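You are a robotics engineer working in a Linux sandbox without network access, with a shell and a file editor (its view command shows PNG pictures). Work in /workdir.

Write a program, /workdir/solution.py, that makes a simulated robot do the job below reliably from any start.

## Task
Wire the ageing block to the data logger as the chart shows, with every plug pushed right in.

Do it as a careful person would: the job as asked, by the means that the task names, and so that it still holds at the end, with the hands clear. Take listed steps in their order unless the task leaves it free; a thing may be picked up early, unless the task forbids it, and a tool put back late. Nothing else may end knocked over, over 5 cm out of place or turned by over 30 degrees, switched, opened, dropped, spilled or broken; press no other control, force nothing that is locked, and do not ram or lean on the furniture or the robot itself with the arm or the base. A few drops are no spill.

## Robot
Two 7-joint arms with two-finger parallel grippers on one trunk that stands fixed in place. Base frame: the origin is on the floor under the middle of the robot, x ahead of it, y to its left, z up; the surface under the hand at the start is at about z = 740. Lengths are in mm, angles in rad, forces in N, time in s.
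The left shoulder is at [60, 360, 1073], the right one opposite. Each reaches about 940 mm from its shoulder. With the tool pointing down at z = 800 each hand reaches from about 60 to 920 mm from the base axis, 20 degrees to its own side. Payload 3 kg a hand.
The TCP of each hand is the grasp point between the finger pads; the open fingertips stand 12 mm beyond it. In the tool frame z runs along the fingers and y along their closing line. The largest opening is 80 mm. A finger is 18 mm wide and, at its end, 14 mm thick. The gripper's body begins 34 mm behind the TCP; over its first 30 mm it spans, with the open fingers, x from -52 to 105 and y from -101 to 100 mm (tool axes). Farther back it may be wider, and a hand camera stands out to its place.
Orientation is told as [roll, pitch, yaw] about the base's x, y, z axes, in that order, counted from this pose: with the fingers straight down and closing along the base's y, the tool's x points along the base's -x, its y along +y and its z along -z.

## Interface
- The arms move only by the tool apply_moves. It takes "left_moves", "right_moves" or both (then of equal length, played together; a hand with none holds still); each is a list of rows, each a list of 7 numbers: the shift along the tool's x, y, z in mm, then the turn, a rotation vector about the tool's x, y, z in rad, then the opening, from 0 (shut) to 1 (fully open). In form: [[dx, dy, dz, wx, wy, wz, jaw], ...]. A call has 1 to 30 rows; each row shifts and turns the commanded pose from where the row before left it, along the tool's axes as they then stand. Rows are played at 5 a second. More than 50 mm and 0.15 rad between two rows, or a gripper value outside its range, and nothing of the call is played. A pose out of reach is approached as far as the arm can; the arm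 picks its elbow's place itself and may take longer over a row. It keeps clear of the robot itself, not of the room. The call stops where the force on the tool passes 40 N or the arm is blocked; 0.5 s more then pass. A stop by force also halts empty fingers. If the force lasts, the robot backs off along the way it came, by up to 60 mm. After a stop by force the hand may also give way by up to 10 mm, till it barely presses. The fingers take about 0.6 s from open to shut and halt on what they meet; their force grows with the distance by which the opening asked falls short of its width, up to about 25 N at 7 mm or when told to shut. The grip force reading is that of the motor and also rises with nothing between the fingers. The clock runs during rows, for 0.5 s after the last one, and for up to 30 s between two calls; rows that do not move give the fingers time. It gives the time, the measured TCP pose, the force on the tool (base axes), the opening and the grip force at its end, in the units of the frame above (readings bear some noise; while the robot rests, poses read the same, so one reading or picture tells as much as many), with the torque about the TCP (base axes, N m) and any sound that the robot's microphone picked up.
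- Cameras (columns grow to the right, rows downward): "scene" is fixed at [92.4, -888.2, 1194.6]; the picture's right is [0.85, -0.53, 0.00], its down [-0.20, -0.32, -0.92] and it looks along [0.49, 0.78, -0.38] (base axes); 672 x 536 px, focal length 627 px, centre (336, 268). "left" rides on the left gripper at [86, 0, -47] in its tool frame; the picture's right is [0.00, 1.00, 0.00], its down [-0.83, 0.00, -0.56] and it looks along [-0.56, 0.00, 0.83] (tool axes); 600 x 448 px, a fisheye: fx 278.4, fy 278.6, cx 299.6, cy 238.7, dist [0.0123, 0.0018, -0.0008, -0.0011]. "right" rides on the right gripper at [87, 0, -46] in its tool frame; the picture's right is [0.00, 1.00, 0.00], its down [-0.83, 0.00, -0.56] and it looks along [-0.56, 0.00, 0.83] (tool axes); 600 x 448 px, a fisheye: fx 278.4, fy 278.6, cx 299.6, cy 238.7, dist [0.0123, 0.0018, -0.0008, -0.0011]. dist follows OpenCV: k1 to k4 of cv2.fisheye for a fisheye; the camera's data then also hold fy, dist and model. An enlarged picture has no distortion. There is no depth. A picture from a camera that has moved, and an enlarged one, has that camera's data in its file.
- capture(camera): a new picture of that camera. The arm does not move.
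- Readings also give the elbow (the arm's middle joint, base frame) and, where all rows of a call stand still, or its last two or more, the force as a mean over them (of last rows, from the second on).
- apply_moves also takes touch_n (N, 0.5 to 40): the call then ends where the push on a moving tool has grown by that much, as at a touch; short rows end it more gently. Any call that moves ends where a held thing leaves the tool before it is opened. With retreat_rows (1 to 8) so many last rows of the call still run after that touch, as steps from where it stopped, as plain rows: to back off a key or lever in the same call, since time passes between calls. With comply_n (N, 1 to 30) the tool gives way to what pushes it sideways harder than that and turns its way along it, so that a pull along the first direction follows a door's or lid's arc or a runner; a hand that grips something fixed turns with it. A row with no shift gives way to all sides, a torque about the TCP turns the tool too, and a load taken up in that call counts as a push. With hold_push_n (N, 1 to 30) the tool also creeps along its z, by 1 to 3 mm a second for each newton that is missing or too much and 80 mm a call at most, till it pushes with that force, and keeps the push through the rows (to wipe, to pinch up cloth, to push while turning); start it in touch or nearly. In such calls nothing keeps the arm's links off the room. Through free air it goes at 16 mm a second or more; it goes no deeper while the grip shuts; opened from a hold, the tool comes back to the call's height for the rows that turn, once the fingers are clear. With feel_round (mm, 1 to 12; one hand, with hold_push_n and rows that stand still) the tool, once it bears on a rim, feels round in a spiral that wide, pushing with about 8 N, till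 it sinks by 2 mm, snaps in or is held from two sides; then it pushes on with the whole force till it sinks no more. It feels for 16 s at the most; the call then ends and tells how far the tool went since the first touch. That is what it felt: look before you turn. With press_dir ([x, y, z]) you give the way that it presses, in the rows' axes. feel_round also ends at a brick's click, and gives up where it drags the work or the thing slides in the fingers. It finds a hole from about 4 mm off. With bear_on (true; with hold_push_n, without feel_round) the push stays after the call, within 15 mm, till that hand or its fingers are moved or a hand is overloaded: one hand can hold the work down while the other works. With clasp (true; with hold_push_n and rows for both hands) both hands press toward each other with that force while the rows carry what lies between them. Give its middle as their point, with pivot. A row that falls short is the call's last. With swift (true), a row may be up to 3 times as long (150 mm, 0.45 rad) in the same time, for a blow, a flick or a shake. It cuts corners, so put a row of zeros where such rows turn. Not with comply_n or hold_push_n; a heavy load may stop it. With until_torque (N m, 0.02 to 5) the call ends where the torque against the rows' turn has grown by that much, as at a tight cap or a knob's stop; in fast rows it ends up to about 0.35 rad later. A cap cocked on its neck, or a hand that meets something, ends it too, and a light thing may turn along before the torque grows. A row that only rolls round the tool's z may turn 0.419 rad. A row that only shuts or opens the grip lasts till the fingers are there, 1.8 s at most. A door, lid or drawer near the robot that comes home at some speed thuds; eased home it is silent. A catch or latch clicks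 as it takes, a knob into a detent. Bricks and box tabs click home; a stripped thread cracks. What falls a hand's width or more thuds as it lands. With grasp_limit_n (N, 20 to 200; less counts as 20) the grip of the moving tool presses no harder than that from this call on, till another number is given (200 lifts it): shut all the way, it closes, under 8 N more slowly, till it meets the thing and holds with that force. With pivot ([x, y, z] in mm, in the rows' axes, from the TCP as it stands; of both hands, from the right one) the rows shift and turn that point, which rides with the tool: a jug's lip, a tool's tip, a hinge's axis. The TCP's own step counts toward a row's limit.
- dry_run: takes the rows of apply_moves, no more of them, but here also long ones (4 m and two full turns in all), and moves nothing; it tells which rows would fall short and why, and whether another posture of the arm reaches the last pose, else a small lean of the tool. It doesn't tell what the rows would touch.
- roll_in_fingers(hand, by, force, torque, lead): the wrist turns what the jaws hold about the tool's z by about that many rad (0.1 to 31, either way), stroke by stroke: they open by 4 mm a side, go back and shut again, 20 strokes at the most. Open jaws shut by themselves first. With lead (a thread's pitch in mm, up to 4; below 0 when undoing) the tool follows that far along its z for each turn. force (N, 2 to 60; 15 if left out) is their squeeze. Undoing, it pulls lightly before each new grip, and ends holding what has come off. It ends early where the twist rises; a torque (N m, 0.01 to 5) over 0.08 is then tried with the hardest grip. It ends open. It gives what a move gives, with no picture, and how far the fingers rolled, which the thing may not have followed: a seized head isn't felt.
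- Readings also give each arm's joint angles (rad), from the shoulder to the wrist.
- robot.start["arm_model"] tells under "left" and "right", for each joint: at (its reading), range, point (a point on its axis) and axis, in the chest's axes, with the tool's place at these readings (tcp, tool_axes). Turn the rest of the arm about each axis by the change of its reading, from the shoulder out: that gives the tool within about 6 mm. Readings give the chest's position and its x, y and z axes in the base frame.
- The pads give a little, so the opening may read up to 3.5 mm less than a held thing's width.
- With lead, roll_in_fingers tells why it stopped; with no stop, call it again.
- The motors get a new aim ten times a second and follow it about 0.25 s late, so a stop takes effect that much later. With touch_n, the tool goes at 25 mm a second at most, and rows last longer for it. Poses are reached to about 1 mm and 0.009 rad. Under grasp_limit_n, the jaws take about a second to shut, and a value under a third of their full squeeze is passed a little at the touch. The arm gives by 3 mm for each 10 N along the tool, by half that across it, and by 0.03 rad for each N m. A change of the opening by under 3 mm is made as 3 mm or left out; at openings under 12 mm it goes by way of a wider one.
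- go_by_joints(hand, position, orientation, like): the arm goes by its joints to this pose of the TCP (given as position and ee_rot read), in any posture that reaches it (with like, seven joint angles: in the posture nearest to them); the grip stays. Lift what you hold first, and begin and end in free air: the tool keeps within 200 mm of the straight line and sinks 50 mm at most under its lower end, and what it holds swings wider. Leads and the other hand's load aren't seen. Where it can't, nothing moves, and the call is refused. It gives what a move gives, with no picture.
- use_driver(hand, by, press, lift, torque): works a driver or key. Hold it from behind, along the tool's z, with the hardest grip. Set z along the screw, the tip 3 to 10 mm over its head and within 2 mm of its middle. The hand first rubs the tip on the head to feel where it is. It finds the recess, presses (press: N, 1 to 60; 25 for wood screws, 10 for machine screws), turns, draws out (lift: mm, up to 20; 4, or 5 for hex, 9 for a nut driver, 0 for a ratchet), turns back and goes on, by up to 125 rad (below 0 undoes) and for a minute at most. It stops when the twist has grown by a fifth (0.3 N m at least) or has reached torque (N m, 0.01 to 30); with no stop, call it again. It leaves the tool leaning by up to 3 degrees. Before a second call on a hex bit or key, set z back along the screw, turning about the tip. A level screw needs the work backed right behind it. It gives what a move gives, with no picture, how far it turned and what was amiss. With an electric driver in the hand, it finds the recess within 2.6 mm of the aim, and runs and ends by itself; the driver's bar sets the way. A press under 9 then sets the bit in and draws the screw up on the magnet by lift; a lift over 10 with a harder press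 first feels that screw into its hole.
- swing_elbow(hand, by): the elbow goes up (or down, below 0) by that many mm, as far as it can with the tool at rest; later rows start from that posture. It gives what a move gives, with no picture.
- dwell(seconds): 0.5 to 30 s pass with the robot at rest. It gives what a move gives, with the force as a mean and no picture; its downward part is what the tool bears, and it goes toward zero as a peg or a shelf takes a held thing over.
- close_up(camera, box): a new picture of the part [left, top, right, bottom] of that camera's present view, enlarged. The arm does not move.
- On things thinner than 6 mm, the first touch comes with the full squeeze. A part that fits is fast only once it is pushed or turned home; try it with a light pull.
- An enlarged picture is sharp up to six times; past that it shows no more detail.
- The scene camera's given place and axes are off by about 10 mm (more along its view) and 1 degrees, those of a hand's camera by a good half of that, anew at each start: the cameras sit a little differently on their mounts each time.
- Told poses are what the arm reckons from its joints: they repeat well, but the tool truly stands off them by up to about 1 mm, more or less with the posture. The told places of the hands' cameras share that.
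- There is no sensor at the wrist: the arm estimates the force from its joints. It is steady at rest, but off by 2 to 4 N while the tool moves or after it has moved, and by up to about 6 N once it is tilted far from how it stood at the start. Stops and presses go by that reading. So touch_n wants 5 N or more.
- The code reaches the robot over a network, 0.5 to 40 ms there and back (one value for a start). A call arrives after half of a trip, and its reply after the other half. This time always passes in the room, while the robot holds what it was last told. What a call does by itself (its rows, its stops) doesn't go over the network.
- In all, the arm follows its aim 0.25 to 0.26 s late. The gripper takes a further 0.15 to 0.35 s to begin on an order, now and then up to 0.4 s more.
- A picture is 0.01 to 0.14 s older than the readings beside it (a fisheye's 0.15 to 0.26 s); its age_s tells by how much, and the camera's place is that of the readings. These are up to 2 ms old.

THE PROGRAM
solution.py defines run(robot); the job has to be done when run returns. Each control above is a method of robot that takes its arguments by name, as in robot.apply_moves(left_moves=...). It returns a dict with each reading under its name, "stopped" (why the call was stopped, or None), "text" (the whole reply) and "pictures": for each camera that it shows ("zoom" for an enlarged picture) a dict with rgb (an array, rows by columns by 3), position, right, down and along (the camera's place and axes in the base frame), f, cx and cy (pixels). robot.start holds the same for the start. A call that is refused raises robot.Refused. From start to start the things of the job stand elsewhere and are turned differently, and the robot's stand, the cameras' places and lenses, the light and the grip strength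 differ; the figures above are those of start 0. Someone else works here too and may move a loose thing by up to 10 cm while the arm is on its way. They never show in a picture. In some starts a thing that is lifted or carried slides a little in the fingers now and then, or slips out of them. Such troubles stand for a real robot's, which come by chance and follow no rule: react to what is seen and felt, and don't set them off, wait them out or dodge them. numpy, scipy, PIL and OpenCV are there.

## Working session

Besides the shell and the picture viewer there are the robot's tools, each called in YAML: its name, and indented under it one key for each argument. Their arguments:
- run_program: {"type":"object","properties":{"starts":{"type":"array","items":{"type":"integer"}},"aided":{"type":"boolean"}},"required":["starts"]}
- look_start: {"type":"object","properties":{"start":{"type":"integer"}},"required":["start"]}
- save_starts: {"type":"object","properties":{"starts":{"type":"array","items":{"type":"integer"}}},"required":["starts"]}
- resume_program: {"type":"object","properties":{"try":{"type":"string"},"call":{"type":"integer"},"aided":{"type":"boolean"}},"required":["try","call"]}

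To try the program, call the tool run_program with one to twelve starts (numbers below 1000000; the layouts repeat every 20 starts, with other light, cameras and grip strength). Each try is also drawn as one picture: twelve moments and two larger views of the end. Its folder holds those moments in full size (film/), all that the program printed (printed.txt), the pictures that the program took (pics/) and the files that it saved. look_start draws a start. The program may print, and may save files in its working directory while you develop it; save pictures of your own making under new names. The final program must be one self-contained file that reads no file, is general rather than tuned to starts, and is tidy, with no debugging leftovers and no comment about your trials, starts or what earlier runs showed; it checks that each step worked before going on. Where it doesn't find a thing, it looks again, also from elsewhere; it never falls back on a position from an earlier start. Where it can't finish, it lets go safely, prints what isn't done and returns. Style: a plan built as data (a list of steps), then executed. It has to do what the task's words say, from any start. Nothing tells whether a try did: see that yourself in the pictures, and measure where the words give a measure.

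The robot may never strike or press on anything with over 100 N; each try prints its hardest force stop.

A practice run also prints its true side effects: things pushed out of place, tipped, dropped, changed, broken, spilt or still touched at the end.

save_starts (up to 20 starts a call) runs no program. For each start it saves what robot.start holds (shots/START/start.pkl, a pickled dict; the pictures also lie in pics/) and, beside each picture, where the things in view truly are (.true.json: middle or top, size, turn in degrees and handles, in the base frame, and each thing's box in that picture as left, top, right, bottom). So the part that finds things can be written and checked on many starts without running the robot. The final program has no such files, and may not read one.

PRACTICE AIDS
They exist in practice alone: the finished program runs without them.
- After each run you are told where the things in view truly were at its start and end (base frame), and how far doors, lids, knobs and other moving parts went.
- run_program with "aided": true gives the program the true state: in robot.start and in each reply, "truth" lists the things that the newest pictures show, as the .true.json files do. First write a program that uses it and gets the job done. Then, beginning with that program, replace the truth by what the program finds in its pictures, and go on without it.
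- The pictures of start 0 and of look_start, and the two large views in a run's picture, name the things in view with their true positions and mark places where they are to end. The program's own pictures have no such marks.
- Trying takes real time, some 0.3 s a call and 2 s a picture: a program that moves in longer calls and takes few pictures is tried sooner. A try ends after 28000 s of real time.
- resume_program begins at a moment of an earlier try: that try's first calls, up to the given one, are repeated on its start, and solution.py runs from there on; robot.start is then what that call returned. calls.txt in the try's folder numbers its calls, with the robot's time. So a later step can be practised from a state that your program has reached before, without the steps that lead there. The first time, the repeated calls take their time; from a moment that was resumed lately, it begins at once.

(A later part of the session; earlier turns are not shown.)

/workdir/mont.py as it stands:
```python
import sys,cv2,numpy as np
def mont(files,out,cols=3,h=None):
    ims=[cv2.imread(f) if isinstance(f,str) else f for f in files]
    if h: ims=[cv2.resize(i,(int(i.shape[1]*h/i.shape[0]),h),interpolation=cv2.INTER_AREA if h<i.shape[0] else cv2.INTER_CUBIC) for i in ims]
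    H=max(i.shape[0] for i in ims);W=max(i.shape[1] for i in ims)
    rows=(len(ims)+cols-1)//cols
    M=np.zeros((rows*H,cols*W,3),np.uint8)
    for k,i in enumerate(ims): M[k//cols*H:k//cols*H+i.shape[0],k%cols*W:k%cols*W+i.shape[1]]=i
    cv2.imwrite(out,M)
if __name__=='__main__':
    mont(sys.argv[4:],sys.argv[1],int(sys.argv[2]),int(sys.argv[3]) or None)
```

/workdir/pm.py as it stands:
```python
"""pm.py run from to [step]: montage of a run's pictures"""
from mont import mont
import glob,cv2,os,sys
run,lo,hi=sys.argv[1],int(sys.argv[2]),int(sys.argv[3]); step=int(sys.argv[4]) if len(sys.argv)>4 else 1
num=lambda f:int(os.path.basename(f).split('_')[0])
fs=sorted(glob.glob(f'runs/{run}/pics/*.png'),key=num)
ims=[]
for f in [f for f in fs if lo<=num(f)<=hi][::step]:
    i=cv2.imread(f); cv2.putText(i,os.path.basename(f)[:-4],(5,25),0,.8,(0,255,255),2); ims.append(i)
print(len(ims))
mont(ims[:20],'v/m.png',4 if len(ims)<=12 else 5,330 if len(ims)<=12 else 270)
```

View /workdir/v/m.png

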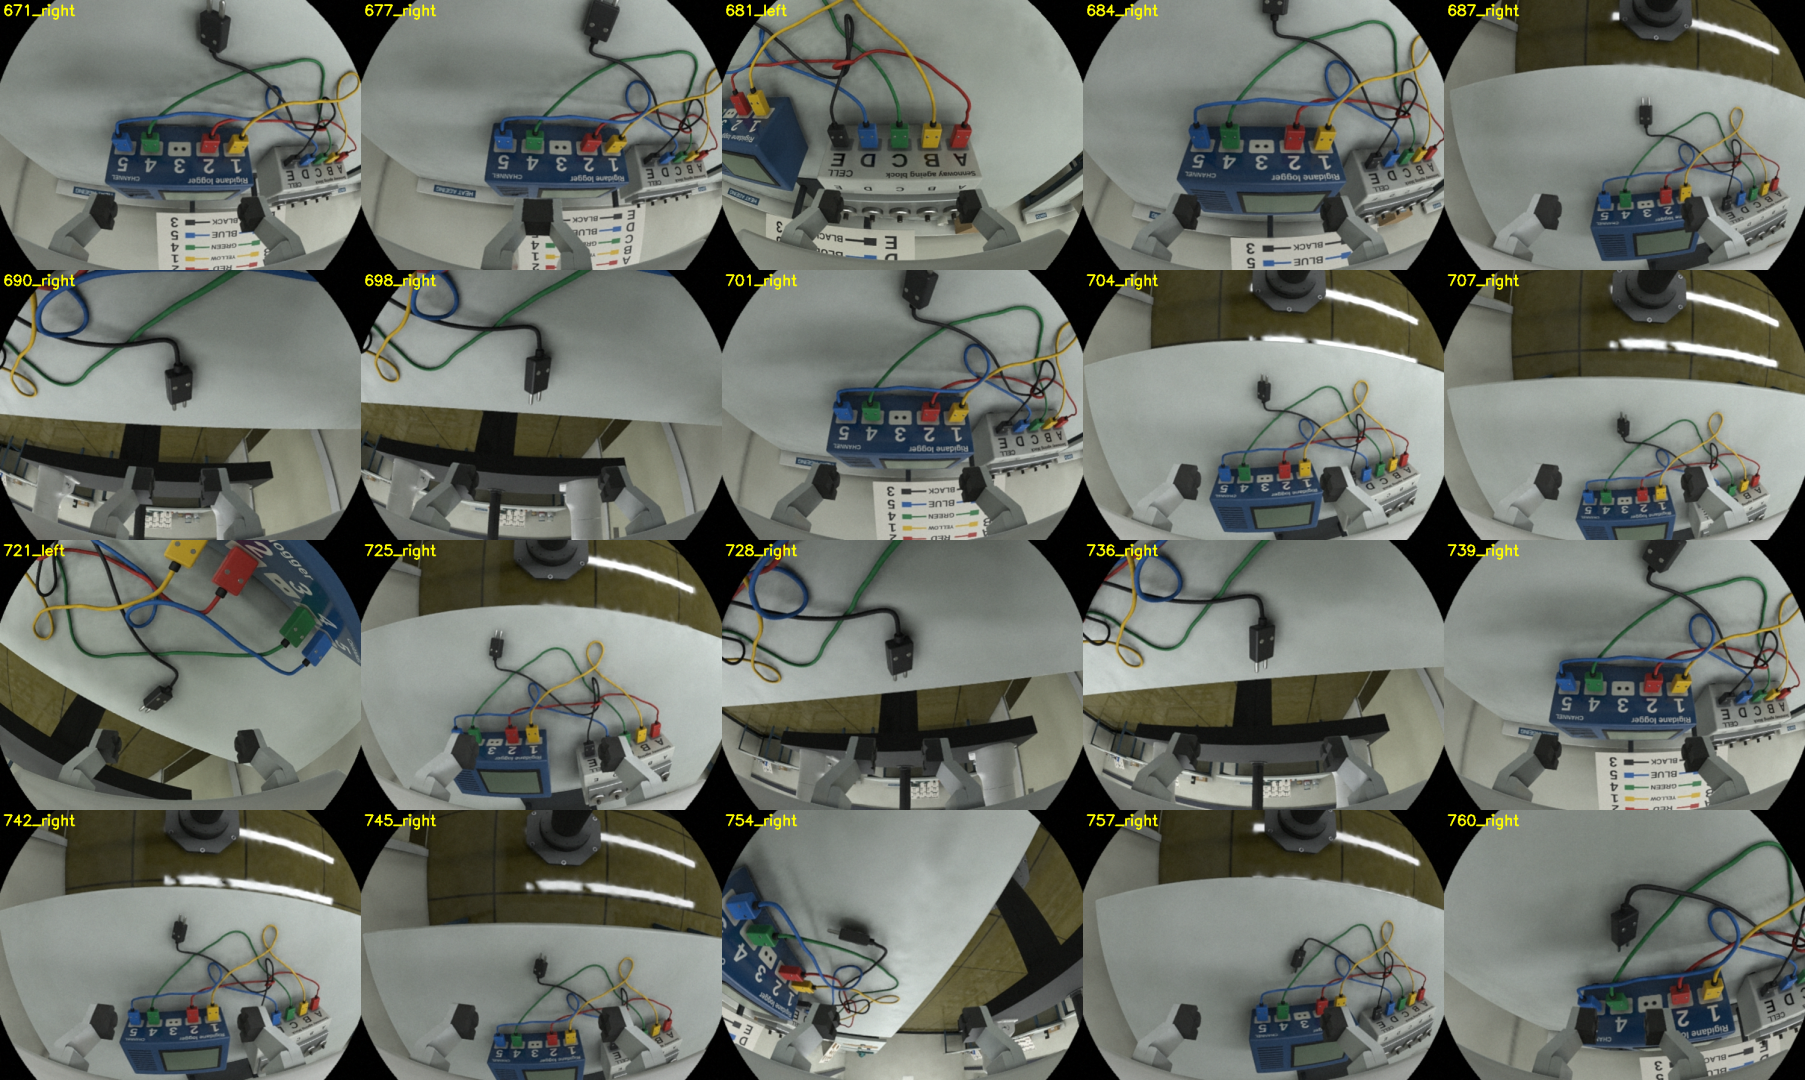

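```bash
cd /workdir; ls runs/058_start226/pics | grep png | sed 's/.png//' | tr '\n' ' '; echo; awk '$2>470 && $2<800' runs/058_start226/calls.txt | awk '{printf "%s:%s:%s ", $1,$2,substr($4,1,4)}'; cat runs/058_start226/pics/005_left.json | head -c 600
```

```text
000_left 000_right 000_scene 005_left 007_left 010_left 012_left 014_left 020_right 022_right 025_right 027_right 029_right 032_zoom 038_left 043_right 047_right 052_left 060_left 070_left 075_right 080_left 087_left 096_left 100_right 108_right 111_right 114_right 121_right 132_right 134_right 138_left 144_right 157_right 159_right 164_left 171_left 180_left 184_right 189_left 194_right 208_right 210_right 214_right 220_right 230_right 232_right 235_right 250_right 253_right 257_left 263_left 273_left 275_left 278_left 282_left 295_left 297_left 301_left 307_left 317_left 319_left 322_left 328_left 342_left 344_left 349_right 355_right 381_right 395_right 416_right 418_right 422_left 426_left 430_right 442_right 444_right 450_left 465_right 479_right 483_left 485_left 488_left 495_left 503_left 506_right 512_right 517_left 520_left 527_left 543_left 546_right 553_right 556_left 559_right 
271:471.2:appl 272:472.1:appl 273:473.0:appl 274:474.9:appl 275:476.2:appl 276:476.3:dry_ 277:477.8:appl 278:477.8:capt 279:480.2:appl 280:480.2:capt 281:480.8:dry_ 282:483.5:appl 283:483.5:capt 284:484.6:dry_ 285:487.7:appl 286:493.8:go_b 287:493.8:dry_ 288:498.3:appl 289:498.3:capt 290:500.0:appl 291:501.9:appl 292:503.8:appl 293:504.9:appl 294:510.1:appl 295:511.8:appl 296:513.3:appl 297:515.2:appl 298:516.3:appl 299:518.1:appl 300:518.1:dry_ 301:519.6:appl 302:519.7:capt 303:526.2:appl 304:526.2:capt 305:528.7:appl 306:528.7:dry_ 307:533.6:appl 308:533.7:capt 309:535.1:appl 310:536.8:appl 311:538.7:appl 312:544.9:appl 313:546.0:appl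 314:546.0:capt 315:549.6:appl 316:549.9:dry_ 317:555.2:appl 318:557.0:appl 319:559.1:appl 320:569.4:appl 321:570.4:appl 322:571.9:appl 323:572.8:appl 324:578.3:appl 325:582.0:appl 326:584.6:appl 327:589.1:appl 328:591.4:appl 329:593.5:appl 330:595.4:appl 331:597.4:appl 332:599.3:appl 333:600.6:appl 334:603.9:appl 335:605.7:appl 336:609.4:appl 337:610.5:appl 338:610.6:capt 339:614.2:appl 340:614.5:dry_ 341:619.0:appl 342:620.9:appl 343:623.0:appl 344:627.0:appl 345:627.9:appl 346:629.4:appl 347:630.4:appl 348:635.1:appl 349:637.0:appl 350:638.1:appl 351:638.1:capt 352:641.7:appl 353:642.0:dry_ 354:647.3:appl 355:649.0:appl 356:651.1:appl 357:660.8:appl 358:661.7:appl 359:662.6:appl 360:663.9:appl 361:664.8:appl 362:670.1:appl 363:671.2:appl 364:677.2:appl 365:678.9:appl 366:680.4:appl 367:682.1:appl 368:683.4:appl 369:684.7:appl 370:686.2:appl 371:686.2:capt 372:689.5:appl 373:689.5:capt 374:692.5:appl 375:692.5:dry_ 376:695.1:appl 377:695.1:capt 378:695.5:dry_ 379:698.0:appl 380:698.0:capt 381:701.7:appl 382:701.7:dry_ 383:707.0:appl 384:707.0:capt 385:708.4:appl 386:710.3:appl 387:712.2:appl 388:716.9:appl 389:718.6:appl 390:720.2:appl 391:721.9:appl 392:723.0:appl 393:724.3:appl 394:724.3:dry_ 395:725.8:appl 396:725.8:capt 397:727.8:appl 398:727.8:capt 399:731.3:appl 400:736.8:go_b 401:736.9:dry_ 402:740.8:appl 403:740.8:capt 404:742.3:appl 405:744.2:appl 406:746.1:appl 407:749.0:appl 408:752.2:appl 409:755.9:appl 410:758.2:appl 411:760.2:appl 412:762.1:appl 413:763.6:appl 414:767.7:appl 415:769.5:appl 416:773.2:appl 417:774.4:appl 418:774.4:capt 419:778.0:appl 420:778.3:dry_ 421:783.0:appl 422:785.0:appl 423:787.2:appl 424:791.3:appl 425:792.2:appl 426:793.1:appl 427:796.2:appl 428:797.5:appl {"position": [436.1, 310.6, 1088.4], "right": [-0.0023, 1.0, -0.0036], "down":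 [0.9999, 0.0023, -0.0127], "along": [-0.0127, -0.0036, -0.9999], "f": 278.4, "cx": 299.6, "cy": 238.7, "fy": 278.6, "dist": [0.0123, 0.0018, -0.0008, -0.0011], "model": "fisheye", "age_s": 0.169}
```

```bash
cd /workdir; cat src/e_hand.py; sed -n 1,75p src/h_wiring.py
```

```text
# ---------------------------------------------------------------- the hands

FULL_OPENING = 80.0
ARM_SPAN = 700.0        # shoulder to wrist, a little short of stretched
WRIST_BACK = 207.0      # from the TCP
WRIST_MIDDLE, WRIST_TURN = 43.0, 142.0
ROW_TURN = 8.0
GIVE = 0.33             # mm for each newton
CORD_HEIGHT = 70.0      # cords arch up to about here
FELL_SHORT = "it fell short"
BEARING_DEPTH = 9.0     # the commanded pose lies about this far beyond a hand that bears on something
HOME_JOINTS = [-2.25, 1.37, 2.08, 2.7, -1.03, 1.6, 0.5]     # rad; from here the arm gets all over the bench

# The gripper as cuboids in the tool frame: palm, front box, camera and wrist.
HAND_PARTS = [((-21, -103, -118), (21, 103, -37)), ((-53, -18, -88), (-21, 18, -42)),
              ((21, -18, -90), (113, 18, -52)), ((-55, -55, -330), (55, 55, -118))]


@dataclass
class Pose:
    position: np.ndarray
    yaw: float = 0.0
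    lean: float = 0.0
    roll: float = 0.0

    @property
    def angles(self):
        return np.array([self.yaw, self.lean, self.roll])

    @property
    def axes(self):
        return tool_axes(*self.angles)

    def shifted(self, shift):
        return replace(self, position=self.position + shift)

    def backed(self, distance):
        return self.shifted(-distance * self.axes[:, 2])

    def at(self, height):
        return replace(self, position=at_height(self.position, height))

    def steps_to(self, goal, stride, turn=ROW_TURN):
        """Evenly spaced poses up to `goal`, itself included."""
        way, turns = goal.position - self.position, goal.angles - self.angles
        count = int(np.ceil(max(np.linalg.norm(way) / stride, np.abs(turns).sum() / turn, 1e-6)))
        parts = np.arange(1, count + 1) / count
        return [Pose(self.position + way * part, *self.angles + turns * part) for part in parts]

    def solids(self, opening):
        """The room that the gripper takes up at this pose."""
        tips, knuckles = opening / 2 + 14, opening / 2 + 27
        parts = HAND_PARTS + [((-9, -tips, -5), (9, tips, 12)), ((-11, -knuckles, -37), (11, knuckles, -14))]
        axes = self.axes
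        return [Solid.spanning(self.position, axes, low, high) for low, high in parts]


class Hand:
    """One arm with its gripper and camera."""

    def __init__(self, robot, name):
        self.robot, self.name = robot, name
        self.side = 1.0 if name == "left" else -1.0
        self.shoulder = np.array([60.0, 360.0 * self.side, 1073.0])
        self.mount = np.zeros(7)
        self.shade = None       # the table's colour to this camera
        self.opening = FULL_OPENING
        self.dipped = False     # it has been down among the cords since its fingers were last seen to be free
        self.popped = False     # a plug was heard to come out while it moved
        self.reply = robot.start
        self.aim = self.tool
        self.yaw = 0.0
        camera, (position, axes) = View(robot.start["pictures"][name]), self.tool
        self.tool_from_camera = camera.axes @ (position - camera.position), camera.axes @ axes

    def reading(self, name):
        return np.array(self.reply[f"{self.name}_{name}"], float)

    @property
    def tool(self):
        turn = Rotation.from_euler("xyz", self.reading("ee_rot")).as_matrix()
        return self.reading("position"), turn @ tool_axes()

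    @property
    def width(self):
        return float(self.reading("gripper_width"))

    @property
    def pose(self):
        position, axes = self.aim
        yaw, roll, dip = Rotation.from_matrix(axes @ tool_axes()).as_euler("ZXY", degrees=True)
        return Pose(position, self.yaw + wrap(yaw - self.yaw), -dip, roll)

    @property
    def home(self):
        return Pose(at_height((370, 470 * self.side), 280))

    def fitted(self, pose):
        """The pose with the yaw that the wrist can take; None if it is out of the arm's reach."""
        along = pose.axes[:, 2]
        way = pose.position - WRIST_BACK * along - self.shoulder
        span = np.hypot(way @ along, np.linalg.norm(np.cross(way, along)) - 88)
        middle = bearing(way) - WRIST_MIDDLE * self.side
        turn = wrap(pose.yaw - middle)
        return replace(pose, yaw=middle + turn) if 215 < span < ARM_SPAN and abs(turn) < WRIST_TURN else None

    def solids(self, pose, opening):
        """The room that the gripper and the forearm take up at a pose."""
        wrist = pose.position - WRIST_BACK * pose.axes[:, 2]
        return pose.solids(opening) + [Solid.spanning(wrist, body_axes(bearing(self.shoulder - wrist), 10),
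                                                      (0, -75, -60), (350, 75, 70))]

    def rows(self, poses):
        (position, axes), rows = self.aim, []
        for pose in poses:
            turn = Rotation.from_matrix(axes.T @ pose.axes).as_rotvec()
            rows.append([*map(float, [*axes.T @ (pose.position - position), *turn]), self.opening / FULL_OPENING])
            position, axes = pose.position, pose.axes
        return {f"{self.name}_moves": rows}

    def path(self, stations, *strides):
        legs = zip([self.pose, *stations], stations)
        return [pose for here, there in legs for pose in here.steps_to(there, *strides)]

    def manages(self, stations):
        """Whether the arm could go through the poses from where it is."""
        return "every row is in reach" in self.robot.dry_run(**self.rows(self.path(stations, 1000, 80)))["text"]

    def feel(self, *stations, stride=40.0, opening=None, settle=0, **options):
        """Go through the poses; returns why the arm stopped early, or None."""
        if opening is not None:
            self.opening = float(opening)
        poses = self.path(stations, stride) + [stations[-1]] * settle
        for first in range(0, len(poses), 30):
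            batch = poses[first:first + 30]
            self.reply = self.robot.apply_moves(**self.rows(batch), **options)
            self.dipped |= any(pose.position[2] < TABLE + CORD_HEIGHT for pose in batch)
            self.popped |= self.heard("pop")
            position, axes = self.tool
            self.yaw = min(batch[::-1], key=lambda pose: np.linalg.norm(pose.position - position)
                           + 100 * np.linalg.norm(pose.axes - axes)).yaw
            lag, twist = batch[-1].position - position, Rotation.from_matrix(axes.T @ batch[-1].axes).as_rotvec()
            if self.reply["stopped"] or np.linalg.norm(lag) > 15 or np.linalg.norm(twist) > 0.1:
                self.aim = position, axes
                return self.reply["stopped"] or FELL_SHORT
            self.aim = position + lag / 2, axes @ Rotation.from_rotvec(twist / 2).as_matrix()
        return None

    def move(self, *stations, **options):
        stopped = self.feel(*stations, **options)
        if stopped:
            raise Trouble(f"the {self.name} arm stopped: {stopped}")

    def change_posture(self, joints, pose):
        """Go by the joints to a pose, in the posture nearest to `joints`."""
        turn = Rotation.from_matrix(pose.axes @ tool_axes()).as_euler("xyz")
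        try:
            self.reply = self.robot.go_by_joints(hand=self.name, position=pose.position.tolist(),
                                                 orientation=turn.tolist(), like=list(joints))
            self.aim, self.yaw = self.tool, pose.yaw
        except self.robot.Refused as refusal:
            print(f"the {self.name} arm keeps its posture: {refusal}")

    def unwind(self):
        """At home: take up the usual posture again."""
        if np.abs(self.reading("joint angles") - HOME_JOINTS).max() > 1.0:
            self.change_posture(HOME_JOINTS, self.home)

    def unlock(self):
        """Bend the elbow again if it has gone straight; rows cannot do that."""
        joints, inward = self.reading("joint angles"), ahead(bearing(self.shoulder - self.tool[0]))
        if joints[3] < 0.55:
            self.change_posture([*joints[:3].tolist(), 1.0, *joints[4:].tolist()],
                                replace(self.pose, position=self.tool[0] + 35 * inward + 15 * UP))

    def feel_for_hole(self, way):
        """Press lightly along `way` and feel round till what is held sinks in."""
        self.reply = self.robot.apply_moves(**self.rows([self.pose] * 2), hold_push_n=10, feel_round=12,
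                                            press_dir=(way @ self.aim[1]).tolist())
        self.aim = self.tool

    def bear_down(self, force):
        """Press on what the fingers touch, and keep pressing while the other hand works."""
        self.reply = self.robot.apply_moves(**self.rows([self.pose] * 8), hold_push_n=force, bear_on=True,
                                            press_dir=(-UP @ self.aim[1]).tolist())
        position, axes = self.tool
        self.aim = position - BEARING_DEPTH * UP, axes

    def eased(self, way):
        """The commanded pose at which the hand no longer pushes or pulls along `way`."""
        return self.pose.shifted(GIVE * (self.reading("force") @ way) * way)

    def heard(self, sound):
        return sound in self.reply.get("heard", "")

    def set_opening(self, opening):
        self.move(self.pose, opening=opening, settle=4)

    def fingers(self):
        position, axes = self.tool
        return [Solid(position + axes @ [0, side * (self.width / 2 + 14), -14], axes, np.array([11, 15, 26]))
                for side in (-1, 1)]

    def look(self, box=None):
        """A picture from the hand's camera, or an enlarged one of the part `box` of it."""
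        if box is None:
            picture = self.robot.capture(camera=self.name)["pictures"][self.name]
        else:
            picture = self.robot.close_up(camera=self.name, box=box)["pictures"]["zoom"]
        camera = View(picture)
        offset, turn = self.tool_from_camera
        return View(picture, (camera.position + offset @ camera.axes, camera.axes.T @ turn), self.mount)




# ---------------------------------------------------------------- plugging in

RELEASE_OPENING = 27.0
HOLD_FORCE = 28.0
PUSHES = (10.5, 13.0, 16.0)     # from where the pins have entered; the arm's give takes up a part
SEATED_GAP = 2.5        # a plug that is seen farther from the face is not right in
STRAY_LIMIT = 47.0      # how far from its place the logger may be left
PUSH_LIMIT = 32.0       # and how far it may be pushed away from the robot
LEAST_ROOM = 1.5        # between the palm and the other box
HAND_GAP = 15.0         # between the two arms

# A plug jams when it is over 2 degrees askew, and its cord tends to tip it nose up in the fingers.
# It is offered with each of these changes of lean, and squared up by the other hand at each None.
LEANS = [1.0, None, 1.0, -2.0, None, 1.0]


class Wirer(Fetcher):
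    """The skills that get a plug into its socket."""

    def __init__(self, robot):
        super().__init__(robot)
        self.proud = {}         # socket: how far its plug stands out
        self.logger_start = None    # where it stood when a hand first went to it

    def unfinished(self):
        """(colour, socket) for each plug that is not known to be right in."""
        return [(colour, socket) for colour, sockets in self.wiring.items() for socket in sockets
                if socket not in self.plugged or socket in self.proud]

    def heed_sounds(self):
        """A pull on a cord can draw a plug out; if one was heard, see which before more cords are laid over it."""
        if any(hand.popped for hand in self.hands.values()):
            for hand in self.hands.values():
                hand.popped = False
            self.inspect()

    def connect(self, colour, socket):
        if socket in self.proud:
            self.inspect()
        if (colour, socket) not in self.unfinished():
            return
        self.make_room(socket)
        if socket in self.proud:
            self.retake(socket)
        else:
            self.fetch(colour, socket, self.placers(socket))
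        self.insert(socket)
        self.goes, self.snags = 0, []
        if socket in self.proud:
            raise Trouble(f"the {colour} plug sticks short of home")

    def placers(self, socket):
        """The grips that reach a socket.  At the logger, the first leaves the other hand room to hold it."""
        if socket in self.block.sockets:
            first = self.hand_for(self.seat(socket).centre)
        else:
            first = self.hands["left" if self.logger.sockets.index(socket) < 3 else "right"]
        grips = [grip for grip in (Grip(first), Grip(self.other(first))) if grip.on(self.seat(socket, gap=-8))]
        if not grips:
            raise Trouble(f"neither hand reaches socket {socket}")
        return grips

    def retake(self, socket):
        """Take a new hold of a plug that stands proud, and push it on."""
        grip, colour = self.placers(socket)[0], self.plugged[socket]
        hand = grip.hand
        self.relocate(hand, self.box_of(socket))
        pose = grip.on(self.seat(socket, gap=self.proud[socket]))
        if pose is None:
            raise Trouble(f"the hand no longer gets to socket {socket}")
        self.travel(hand, pose.at(CARRY_HEIGHT), opening=RELEASE_OPENING)
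        hand.move(pose.shifted(25 * UP), stride=15)
        hand.move(pose, stride=5, touch_n=9)
```

```bash
cd /workdir; python pm.py 058_start226 342 430; grep -c capture runs/058_start226/calls.txt; grep -n -E "capture|close_up" runs/058_start226/calls.txt | awk -F: '{print $2}' | awk '{printf "%s ", $1}'
```

```text
11
91
4 6 8 10 12 16 18 20 22 24 26 31 35 38 42 48 56 60 64 70 78 81 87 90 93 99 108 110 114 119 131 133 137 143 151 155 159 164 177 179 182 188 197 199 202 216 218 222 228 237 239 242 245 258 260 263 269 278 280 283 289 302 304 308 314 338 351 371 373 377 380 384 396 398 403 418 431 435 437 440 446 454 457 463 467 470 477 493 496 502 505 508 
```

View /workdir/v/m.png

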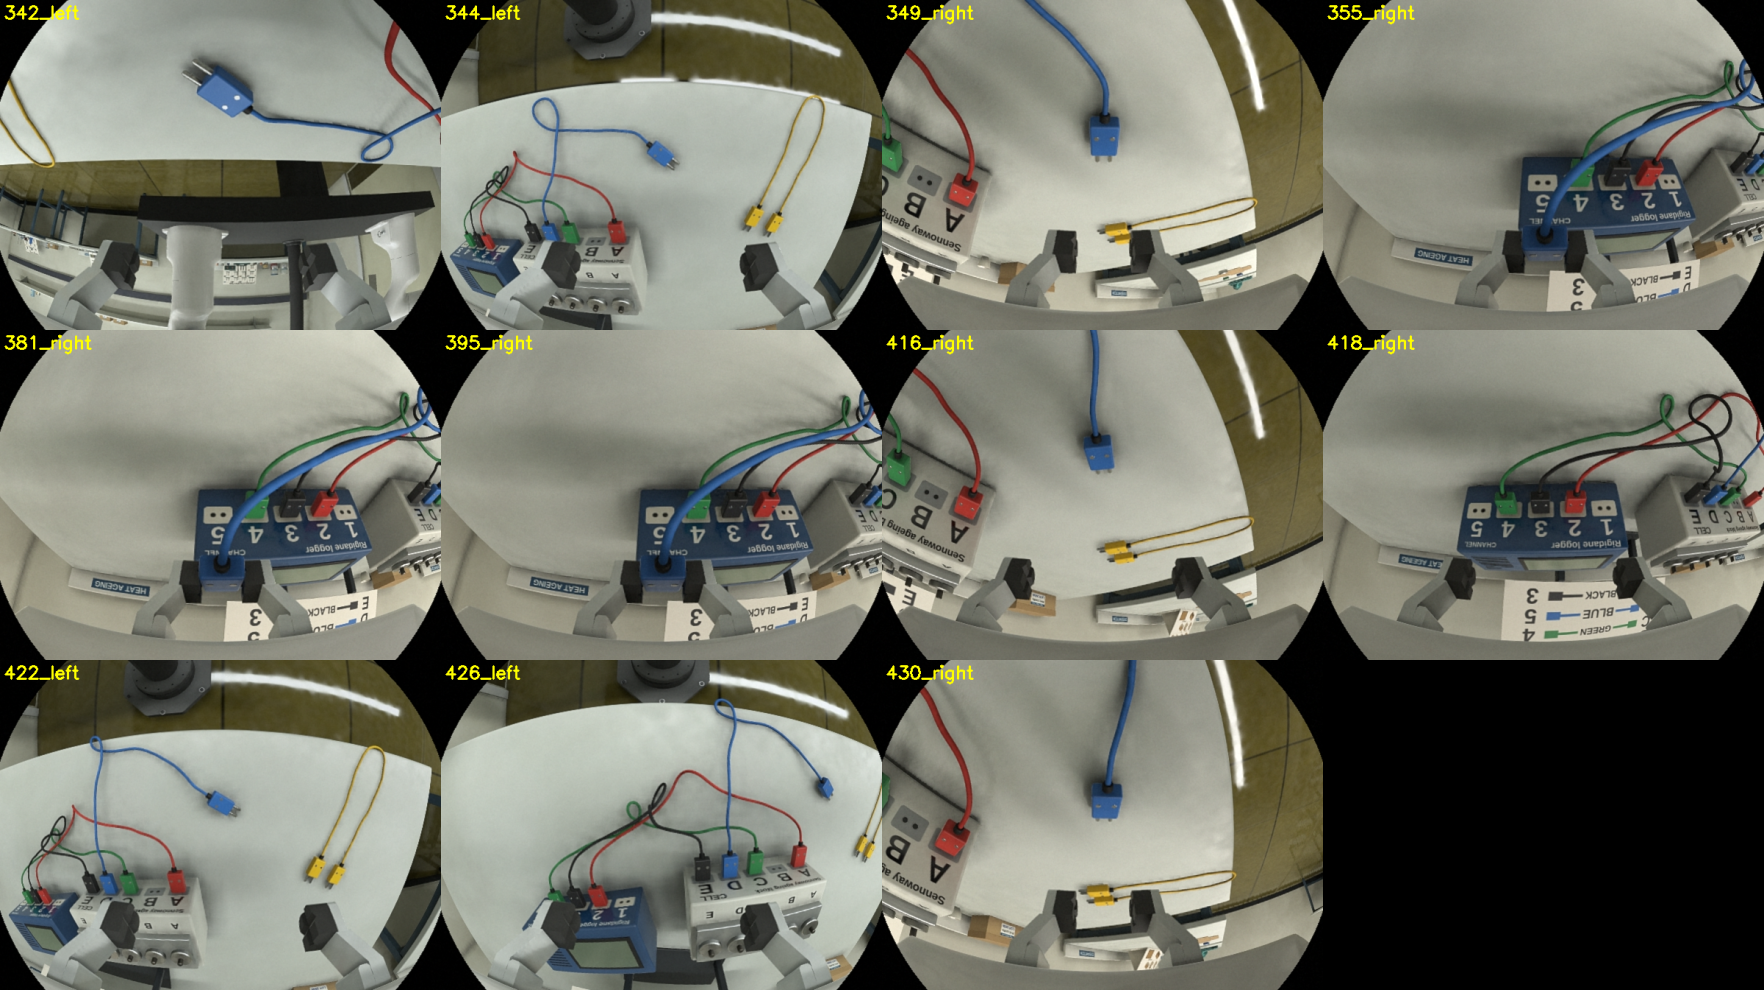

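```bash
cd /workdir; ls runs/058_start227/pics | grep png | sed 's/.png//' | tr '\n' ' '; echo; ls runs/058_start239/pics | grep png | sed 's/.png//' | tr '\n' ' '; echo; ls runs/058_start221/pics | grep png | sed 's/.png//' | tr '\n' ' '; grep -n "def untangle" -A62 src/f_bench.py
```

```text
000_left 000_right 000_scene 005_left 007_left 010_left 012_left 014_left 020_right 023_right 026_right 028_right 030_right 033_zoom 039_left 044_right 048_right 053_left 061_left 071_left 076_right 081_left 088_left 098_left 101_left 104_left 108_left 116_left 121_right 126_left 129_left 132_left 146_left 148_left 151_left 154_left 168_left 170_left 173_left 180_left 189_left 192_right 199_right 204_left 207_left 213_left 229_left 231_left 234_left 250_left 252_left 255_left 261_left 271_left 273_left 276_left 291_left 293_left 296_left 302_right 314_right 315_right 316_right 317_right 323_left 327_right 334_right 351_right 353_right 357_left 363_right 376_right 378_right 382_right 388_right 398_right 400_right 404_left 409_right 423_right 425_right 429_left 435_left 444_left 448_right 451_right 459_right 468_right 470_right 473_right 480_right 489_right 492_left 495_right 
000_left 000_right 000_scene 005_left 008_left 010_left 013_left 015_left 021_right 023_right 026_right 028_right 030_right 033_zoom 039_left 044_right 048_right 053_left 061_left 071_left 076_right 081_left 088_left 099_left 103_right 107_right 113_right 127_right 129_right 133_right 141_right 145_right 148_right 151_right 157_right 171_right 176_left 179_left 187_left 192_right 195_right 198_right 215_left 229_left 234_right 236_right 242_right 245_right 250_left 266_right 275_left 278_right 280_right 284_left 291_left 318_left 332_left 336_right 339_right 344_left 349_left 353_right 356_right 359_right 374_left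 378_right 381_right 387_right 399_right 401_right 405_left 412_left 434_left 444_left 470_left 473_right 476_right 481_left 488_left 492_right 496_left 499_left 505_left 515_left 517_left 521_right 527_right 543_right 547_left 550_left 556_left 565_left 568_left 571_left 577_left 591_left 594_left 597_right 600_right 604_left 611_left 615_right 618_right 621_right 636_left 640_right 643_right 647_left 658_left 663_right 666_right 681_left 689_right 691_left 693_left 696_right 
000_left 000_right 000_scene 005_left 007_left 010_left 012_left 014_left 020_right 022_right 025_right 027_right 029_right 032_zoom 038_left 043_right 047_right 052_left 060_left 070_left 075_right 078_right 084_left 099_left 105_right 108_right 115_right 126_right 128_right 131_right 147_right 149_right 153_right 160_right 170_right 172_right 175_right 182_right 185_right 188_right 194_right 197_right 200_right 205_right 207_right 214_right 219_left 222_left 229_left 238_left 241_left 245_right 250_left 264_left 267_left 271_right 278_right 293_right 295_right 298_right 305_right 313_right 315_right 322_right 325_right 328_right 336_right 344_right 349_left 352_left 358_left 367_left 370_left 373_left 379_left 395_left 398_right 405_right 408_left 411_right 414_right 417_right 432_right 434_right 437_right 451_right 454_right 457_right 463_right 471_right 474_left 478_right 86:    def untangle(self, hand):
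87-        """A raised cord can come to rest on the slope above a pad; see that none does before the hand goes on."""
88-        if hand.dipped:
89-            hand.feel(hand.pose.at(max(CHECK_HEIGHT, hand.pose.position[2] - TABLE)), opening=FULL_OPENING, settle=4)
90-            for roll in (60, 70, 75, 75):
91-                side = hooked_finger(hand.look(), hand.shade, hand.width)
92-                if not side:
93-                    break
94-                print(f"a cord hangs on a finger of the {hand.name} hand")
95-                self.tip(hand, side * roll)
96-            hand.dipped = False
97-
98-    def park(self, hand):
99-        self.untangle(hand)
100-        if np.linalg.norm(hand.pose.position - hand.home.position) > 20:
101-            if hand.feel(*self.route(hand, hand.home)) == FELL_SHORT:
102-                hand.feel(hand.pose.at(260))
103-                hand.change_posture(HOME_JOINTS, hand.home)
104-            if np.linalg.norm(hand.pose.position - hand.home.position) > 20:
105-                raise Trouble(f"the {hand.name} arm did not get home: {hand.reply['stopped'] or FELL_SHORT}")
106-            hand.unwind()
107-
108-    def travel(self, hand, goal, **options):
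109-        self.park(self.other(hand))
110-        self.untangle(hand)
111-        hand.move(*self.route(hand, goal), **options)
112-
113-    def manages(self, hand, first, *rest):
114-        """Whether a hand could travel to a pose and go on through others."""
115-        self.park(self.other(hand))
116-        return hand.manages([*self.route(hand, first), *rest])
117-
118-    def look_from(self, hand, pose, box=None, **options):
119-        self.travel(hand, pose, settle=2, **options)
120-        return hand.look(box)
121-
122-    def facing(self, box):
123-        """A pose from which the camera sees a box's whole face, clear of the fingers."""
124-        return Pose(at_height(box.middle - 115 * ahead(box.heading), 150), box.heading, 28)
125-
126-    # ------------------------------------------------------------ the survey
127-
128-    def find_boxes(self, hand, boxes):
129-        for x, y, height in ((420, 0, 210), (380, 80, 250), (380, -120, 250), (500, 0, 270), (500, -200, 220)):
130-            view = self.look_from(hand, Pose(at_height((x, y), height), 0, 32))
131-            found = [search_box(box, view) for box in boxes]
132-            if None not in found:
133-                for box in found:
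134-                    self.remember(box)
135-                return view
136-        raise Trouble(f"the {' or the '.join(box.name for box in boxes)} was not found")
137-
138-    def find_pads(self, hand):
139-        for _ in range(len(self.pad_places)):
140-            x, y, lean = self.pad_places[0]
141-            self.pad_places.rotate(-1)
142-            view = self.look_from(hand, Pose(at_height((x, y * hand.side), 260), 0, lean), opening=FULL_OPENING)
143-            pads = pad_corners(view, hand.width)
144-            if pads:
145-                mount, _, _ = fit_mount(view, pads, [], [])
146-                if np.linalg.norm(mount[:3]) < 45 and np.linalg.norm(mount[3:6]) < np.radians(3):
147-                    hand.mount = mount
148-                    return view, pads
```

```bash
cd /workdir; python pm.py 058_start227 291 353; cp v/m.png v/m227.png; python pm.py 058_start239 336 530;  cp v/m.png v/m239.png; sed -n 60,86p src/f_bench.py
```

```text
13
30
        drawn_back = [pose.shifted([-100, 0, 0]) for pose in raised]
        routes = [[goal], [*raised, goal], [raised[0], *drawn_back, raised[1], goal]]
        enough = min(15.0, self.clearance([here, goal], FULL_OPENING) - 0.5)
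        margins = (self.clearance(hand.path(route, 20), FULL_OPENING) for route in routes)
        return next((route for route, margin in zip(routes, margins) if margin >= enough), routes[-1])

    def other(self, hand):
        return self.hands["right" if hand.name == "left" else "left"]

    def tip(self, hand, roll):
        """Give a cord that hangs on a finger some slack, roll that finger uppermost and take it out from under."""
        here, pull = hand.pose, hand.reading("force")
        slack = 70 * pull / np.linalg.norm(pull) if np.linalg.norm(pull) > 6 else np.zeros(3)
        away = 70 * np.sign(roll) * leftward(here.yaw) + 50 * UP
        for share, given, rise in product((1.0, 0.8, 0.6), (1.0, 0.6, 0.0), (0, 30, 60)):
            eased = here.shifted(given * slack)
            eased = eased.at(max(eased.position[2] - TABLE, CHECK_HEIGHT) + rise)
            stations = [eased, replace(eased, lean=0.0, roll=share * roll)]
            stations.append(stations[-1].shifted(away))
            if (hand.fitted(stations[-1]) and self.clearance(hand.path(stations, 20), FULL_OPENING) > 5
                    and hand.manages(stations)):
                hand.feel(eased)
                hand.feel(*stations[1:], stride=10, touch_n=12)
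                hand.feel(replace(hand.pose, roll=0.0))
                return

    def untangle(self, hand):
```

View /workdir/v/m227.png

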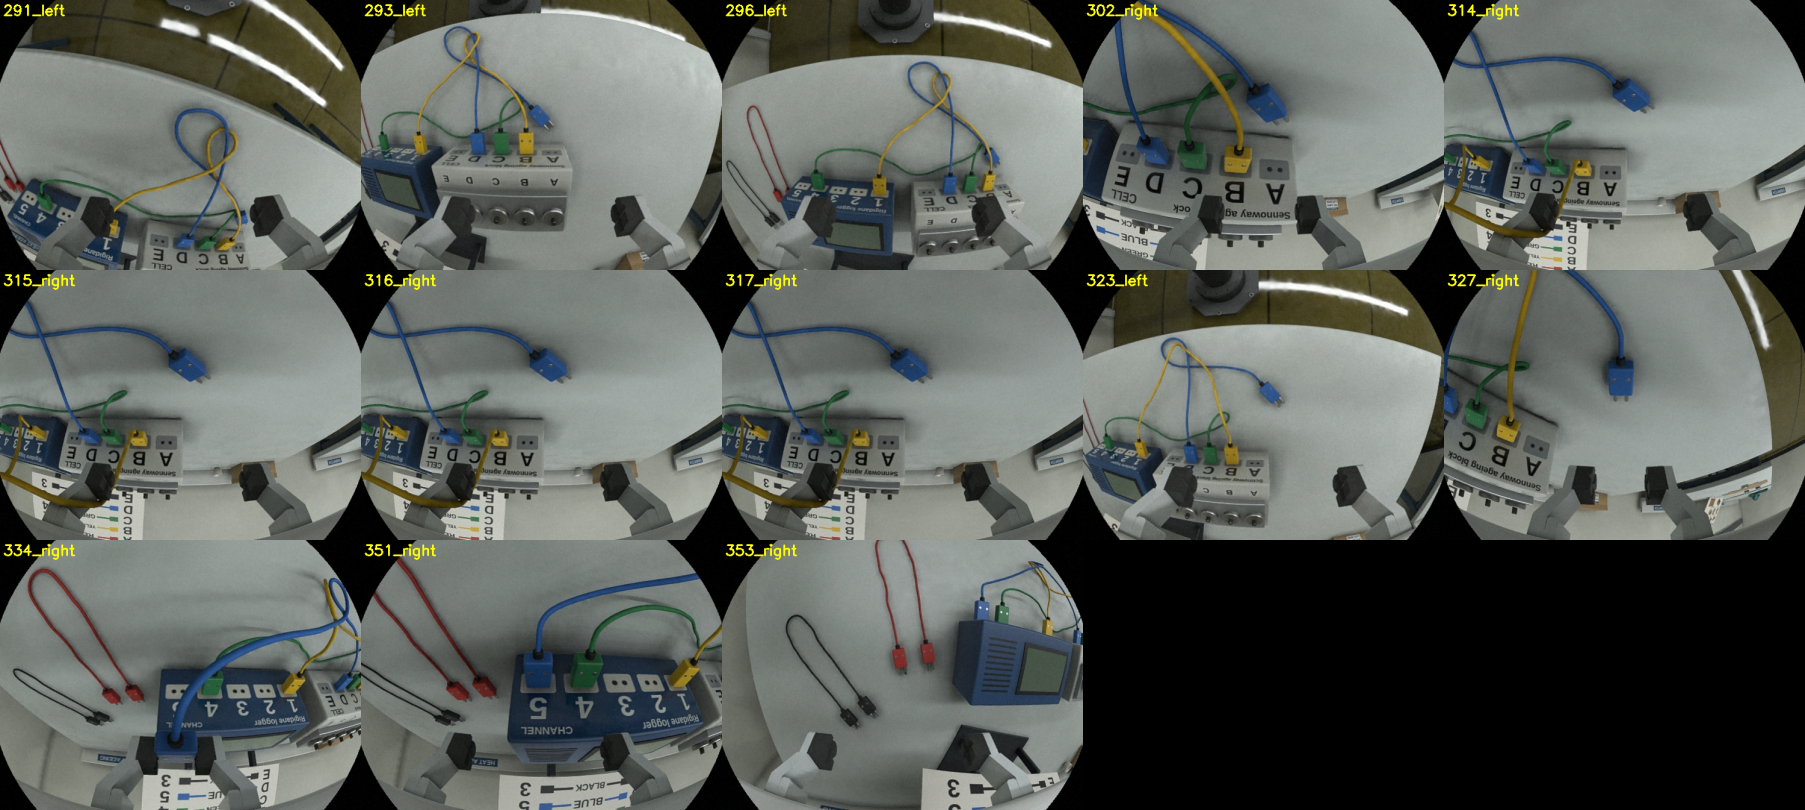

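```bash
cd /workdir; grep -n -E "capture|close_up" runs/058_start227/calls.txt | awk -F: '{print $2}' | awk '{printf "%s ", $1}'; echo; sed -n 275,305p runs/058_start227/calls.txt; cat runs/058_start227/pics/317_right.json; cat t58.py; sed -n 1,58p src/f_bench.py
```

```text
4 6 8 10 12 16 18 20 22 24 26 31 35 38 42 48 56 60 64 70 79 81 84 87 94 98 102 105 108 120 122 125 128 140 142 145 151 159 162 168 172 175 181 195 197 200 214 216 219 225 234 236 239 253 255 258 263 275 276 277 278 283 287 293 309 311 315 320 333 335 338 344 353 355 359 364 377 379 383 389 397 401 404 411 420 422 425 432 440 443 446 
275 459.3 s capture
276 459.4 s capture
277 459.4 s capture
278 459.4 s capture
279 464.1 s apply_moves
280 469.1 s go_by_joints
281 469.1 s dry_run
282 471.6 s apply_moves
283 471.6 s capture
284 474.4 s apply_moves
285 474.5 s dry_run
286 479.4 s apply_moves
287 479.4 s capture
288 481.0 s apply_moves
289 482.9 s apply_moves
290 484.8 s apply_moves
291 490.4 s apply_moves
292 491.5 s apply_moves
293 491.5 s capture
294 495.1 s apply_moves
295 495.4 s dry_run
296 502.6 s apply_moves
297 504.4 s apply_moves
298 506.5 s apply_moves
299 508.6 s apply_moves
300 516.7 s apply_moves
301 517.6 s apply_moves
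302 518.6 s apply_moves
303 520.4 s apply_moves
304 521.7 s apply_moves
305 528.4 s apply_moves
{"position": [425.9, 252.7, 862.7], "right": [-0.0014, 1.0, -0.0048], "down": [0.4684, 0.0048, 0.8836], "along": [0.8836, -0.001, -0.4684], "f": 278.4, "cx": 299.6, "cy": 238.7, "fy": 278.6, "dist": [0.0123, 0.0018, -0.0008, -0.0011], "model": "fisheye", "age_s": 0.239}from t52 import *
from t34 import bench
def state(run,i):
    b=bench(i)
    views={}
    for n,h in b.hands.items():
        m,h.shade,pv=calibrated(run,n)
        fs=[os.path.basename(f)[:-4] for f in sorted(glob.glob(f'runs/{run}/pics/0[0-3]?_{n}.png'))[1:] if int(os.path.basename(f)[:3])<34][-4:]
        V=[picv(run,f)[0] for f in fs]; pads=pad_corners(pv,80.1); h.mount=m
        boxes=[search_box(replace(x,face=None),V[0].remounted(m)) for x in b.boxes]
        for reach in(12.,4.):
            V=[v.remounted(h.mount) for v in V]
            h.mount,boxes,err=fit_mount(pv,pads,[(v,[sightings(x,v,reach) for x in boxes]) for v in V],boxes)
        for x,v in zip(boxes,V[-2:]):
            v=v.remounted(h.mount); x=refine_box(x,v,least=5); x.learn_face(v); b.remember(x)
    b.logger_start=b.logger
    return b
if __name__=='__main__':
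    run='054_start211'; b=state(run,11); print(b.logger.centre,b.logger.heading)
    for f in sorted(glob.glob(f'runs/{run}/pics/*t.png')):
        name=os.path.basename(f)[:-4]
        if not 40<int(name[:3])<795: continue
        v,h=picv(run,name); v=v.remounted(b.hands[h.name].mount); p,A=v.tool
        if not(120<p[2]-740<160 and abs((p-b.logger.middle)[1])<130 and A[0,2]>.25): continue
        x=refine_box(b.logger,v) or search_box(b.logger,v)
        if x: b.remember(x); print(name,p,x.centre[:2],'%.1f'%x.heading,'%.0f'%b.strayed(x),len(sightings(x,v,3)),b.elbow_room(x,'12'))
# ---------------------------------------------------------------- the bench

SAFE_HEIGHT = 165.0     # the fingers pass over both boxes
CHECK_HEIGHT = 120.0    # a cord that they have caught shows, but is not yet pulled tight

# (x, y on the hand's own side, lean) from which a camera may see its dark pads against the light table.
PAD_PLACES = [(480, 310, -35), (440, 380, -35), (520, 260, -42), (460, 480, -25), (540, 420, -35), (420, 240, -40)]


class Bench:
    """What is known about the bench, and the skills that work on it."""

    def __init__(self, robot):
        self.hands = {name: Hand(robot, name) for name in ("left", "right")}
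        self.block = Box("ageing block", "ABCDE", (160, 105, 30), clutter=21.0)
        self.logger = Box("data logger", "12345", (60, 160, 25))
        self.chart = None
        self.wiring = {}        # colour: (cell, channel)
        self.plugged = {}       # socket: colour
        self.lying = {}         # colour: its loose plugs, where they were last seen
        self.pad_places = deque(PAD_PLACES)
        self.refusal = robot.Refused

    @property
    def boxes(self):
        return self.block, self.logger

    @property
    def clock(self):
        return max(hand.reply["time_s"] for hand in self.hands.values())

    def box_of(self, socket):
        return self.block if socket in self.block.sockets else self.logger

    def seat(self, socket, colour=None, gap=0.0):
        return self.box_of(socket).seat(socket, colour, gap)

    def remember(self, box):
        box = box.placed(*box.middle[:2], box.heading)
        if box.name == self.block.name:
            self.block = box
        else:
            self.logger = box

    # ------------------------------------------------------------ getting about

    def obstacles(self):
        solids = [solid for thing in (*self.boxes, self.chart)
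                  if thing is not None and thing.middle is not None for solid in thing.solids()]
        return solids + [self.seat(socket, colour).solid() for socket, colour in self.plugged.items()]

    def clearance(self, poses, opening):
        obstacles = self.obstacles()
        return min(least_gap(pose.solids(opening), obstacles) for pose in poses) if obstacles else np.inf

    def route(self, hand, goal):
        """The stations to `goal`: straight if that is clear, else over the top of everything."""
        here = hand.pose
```

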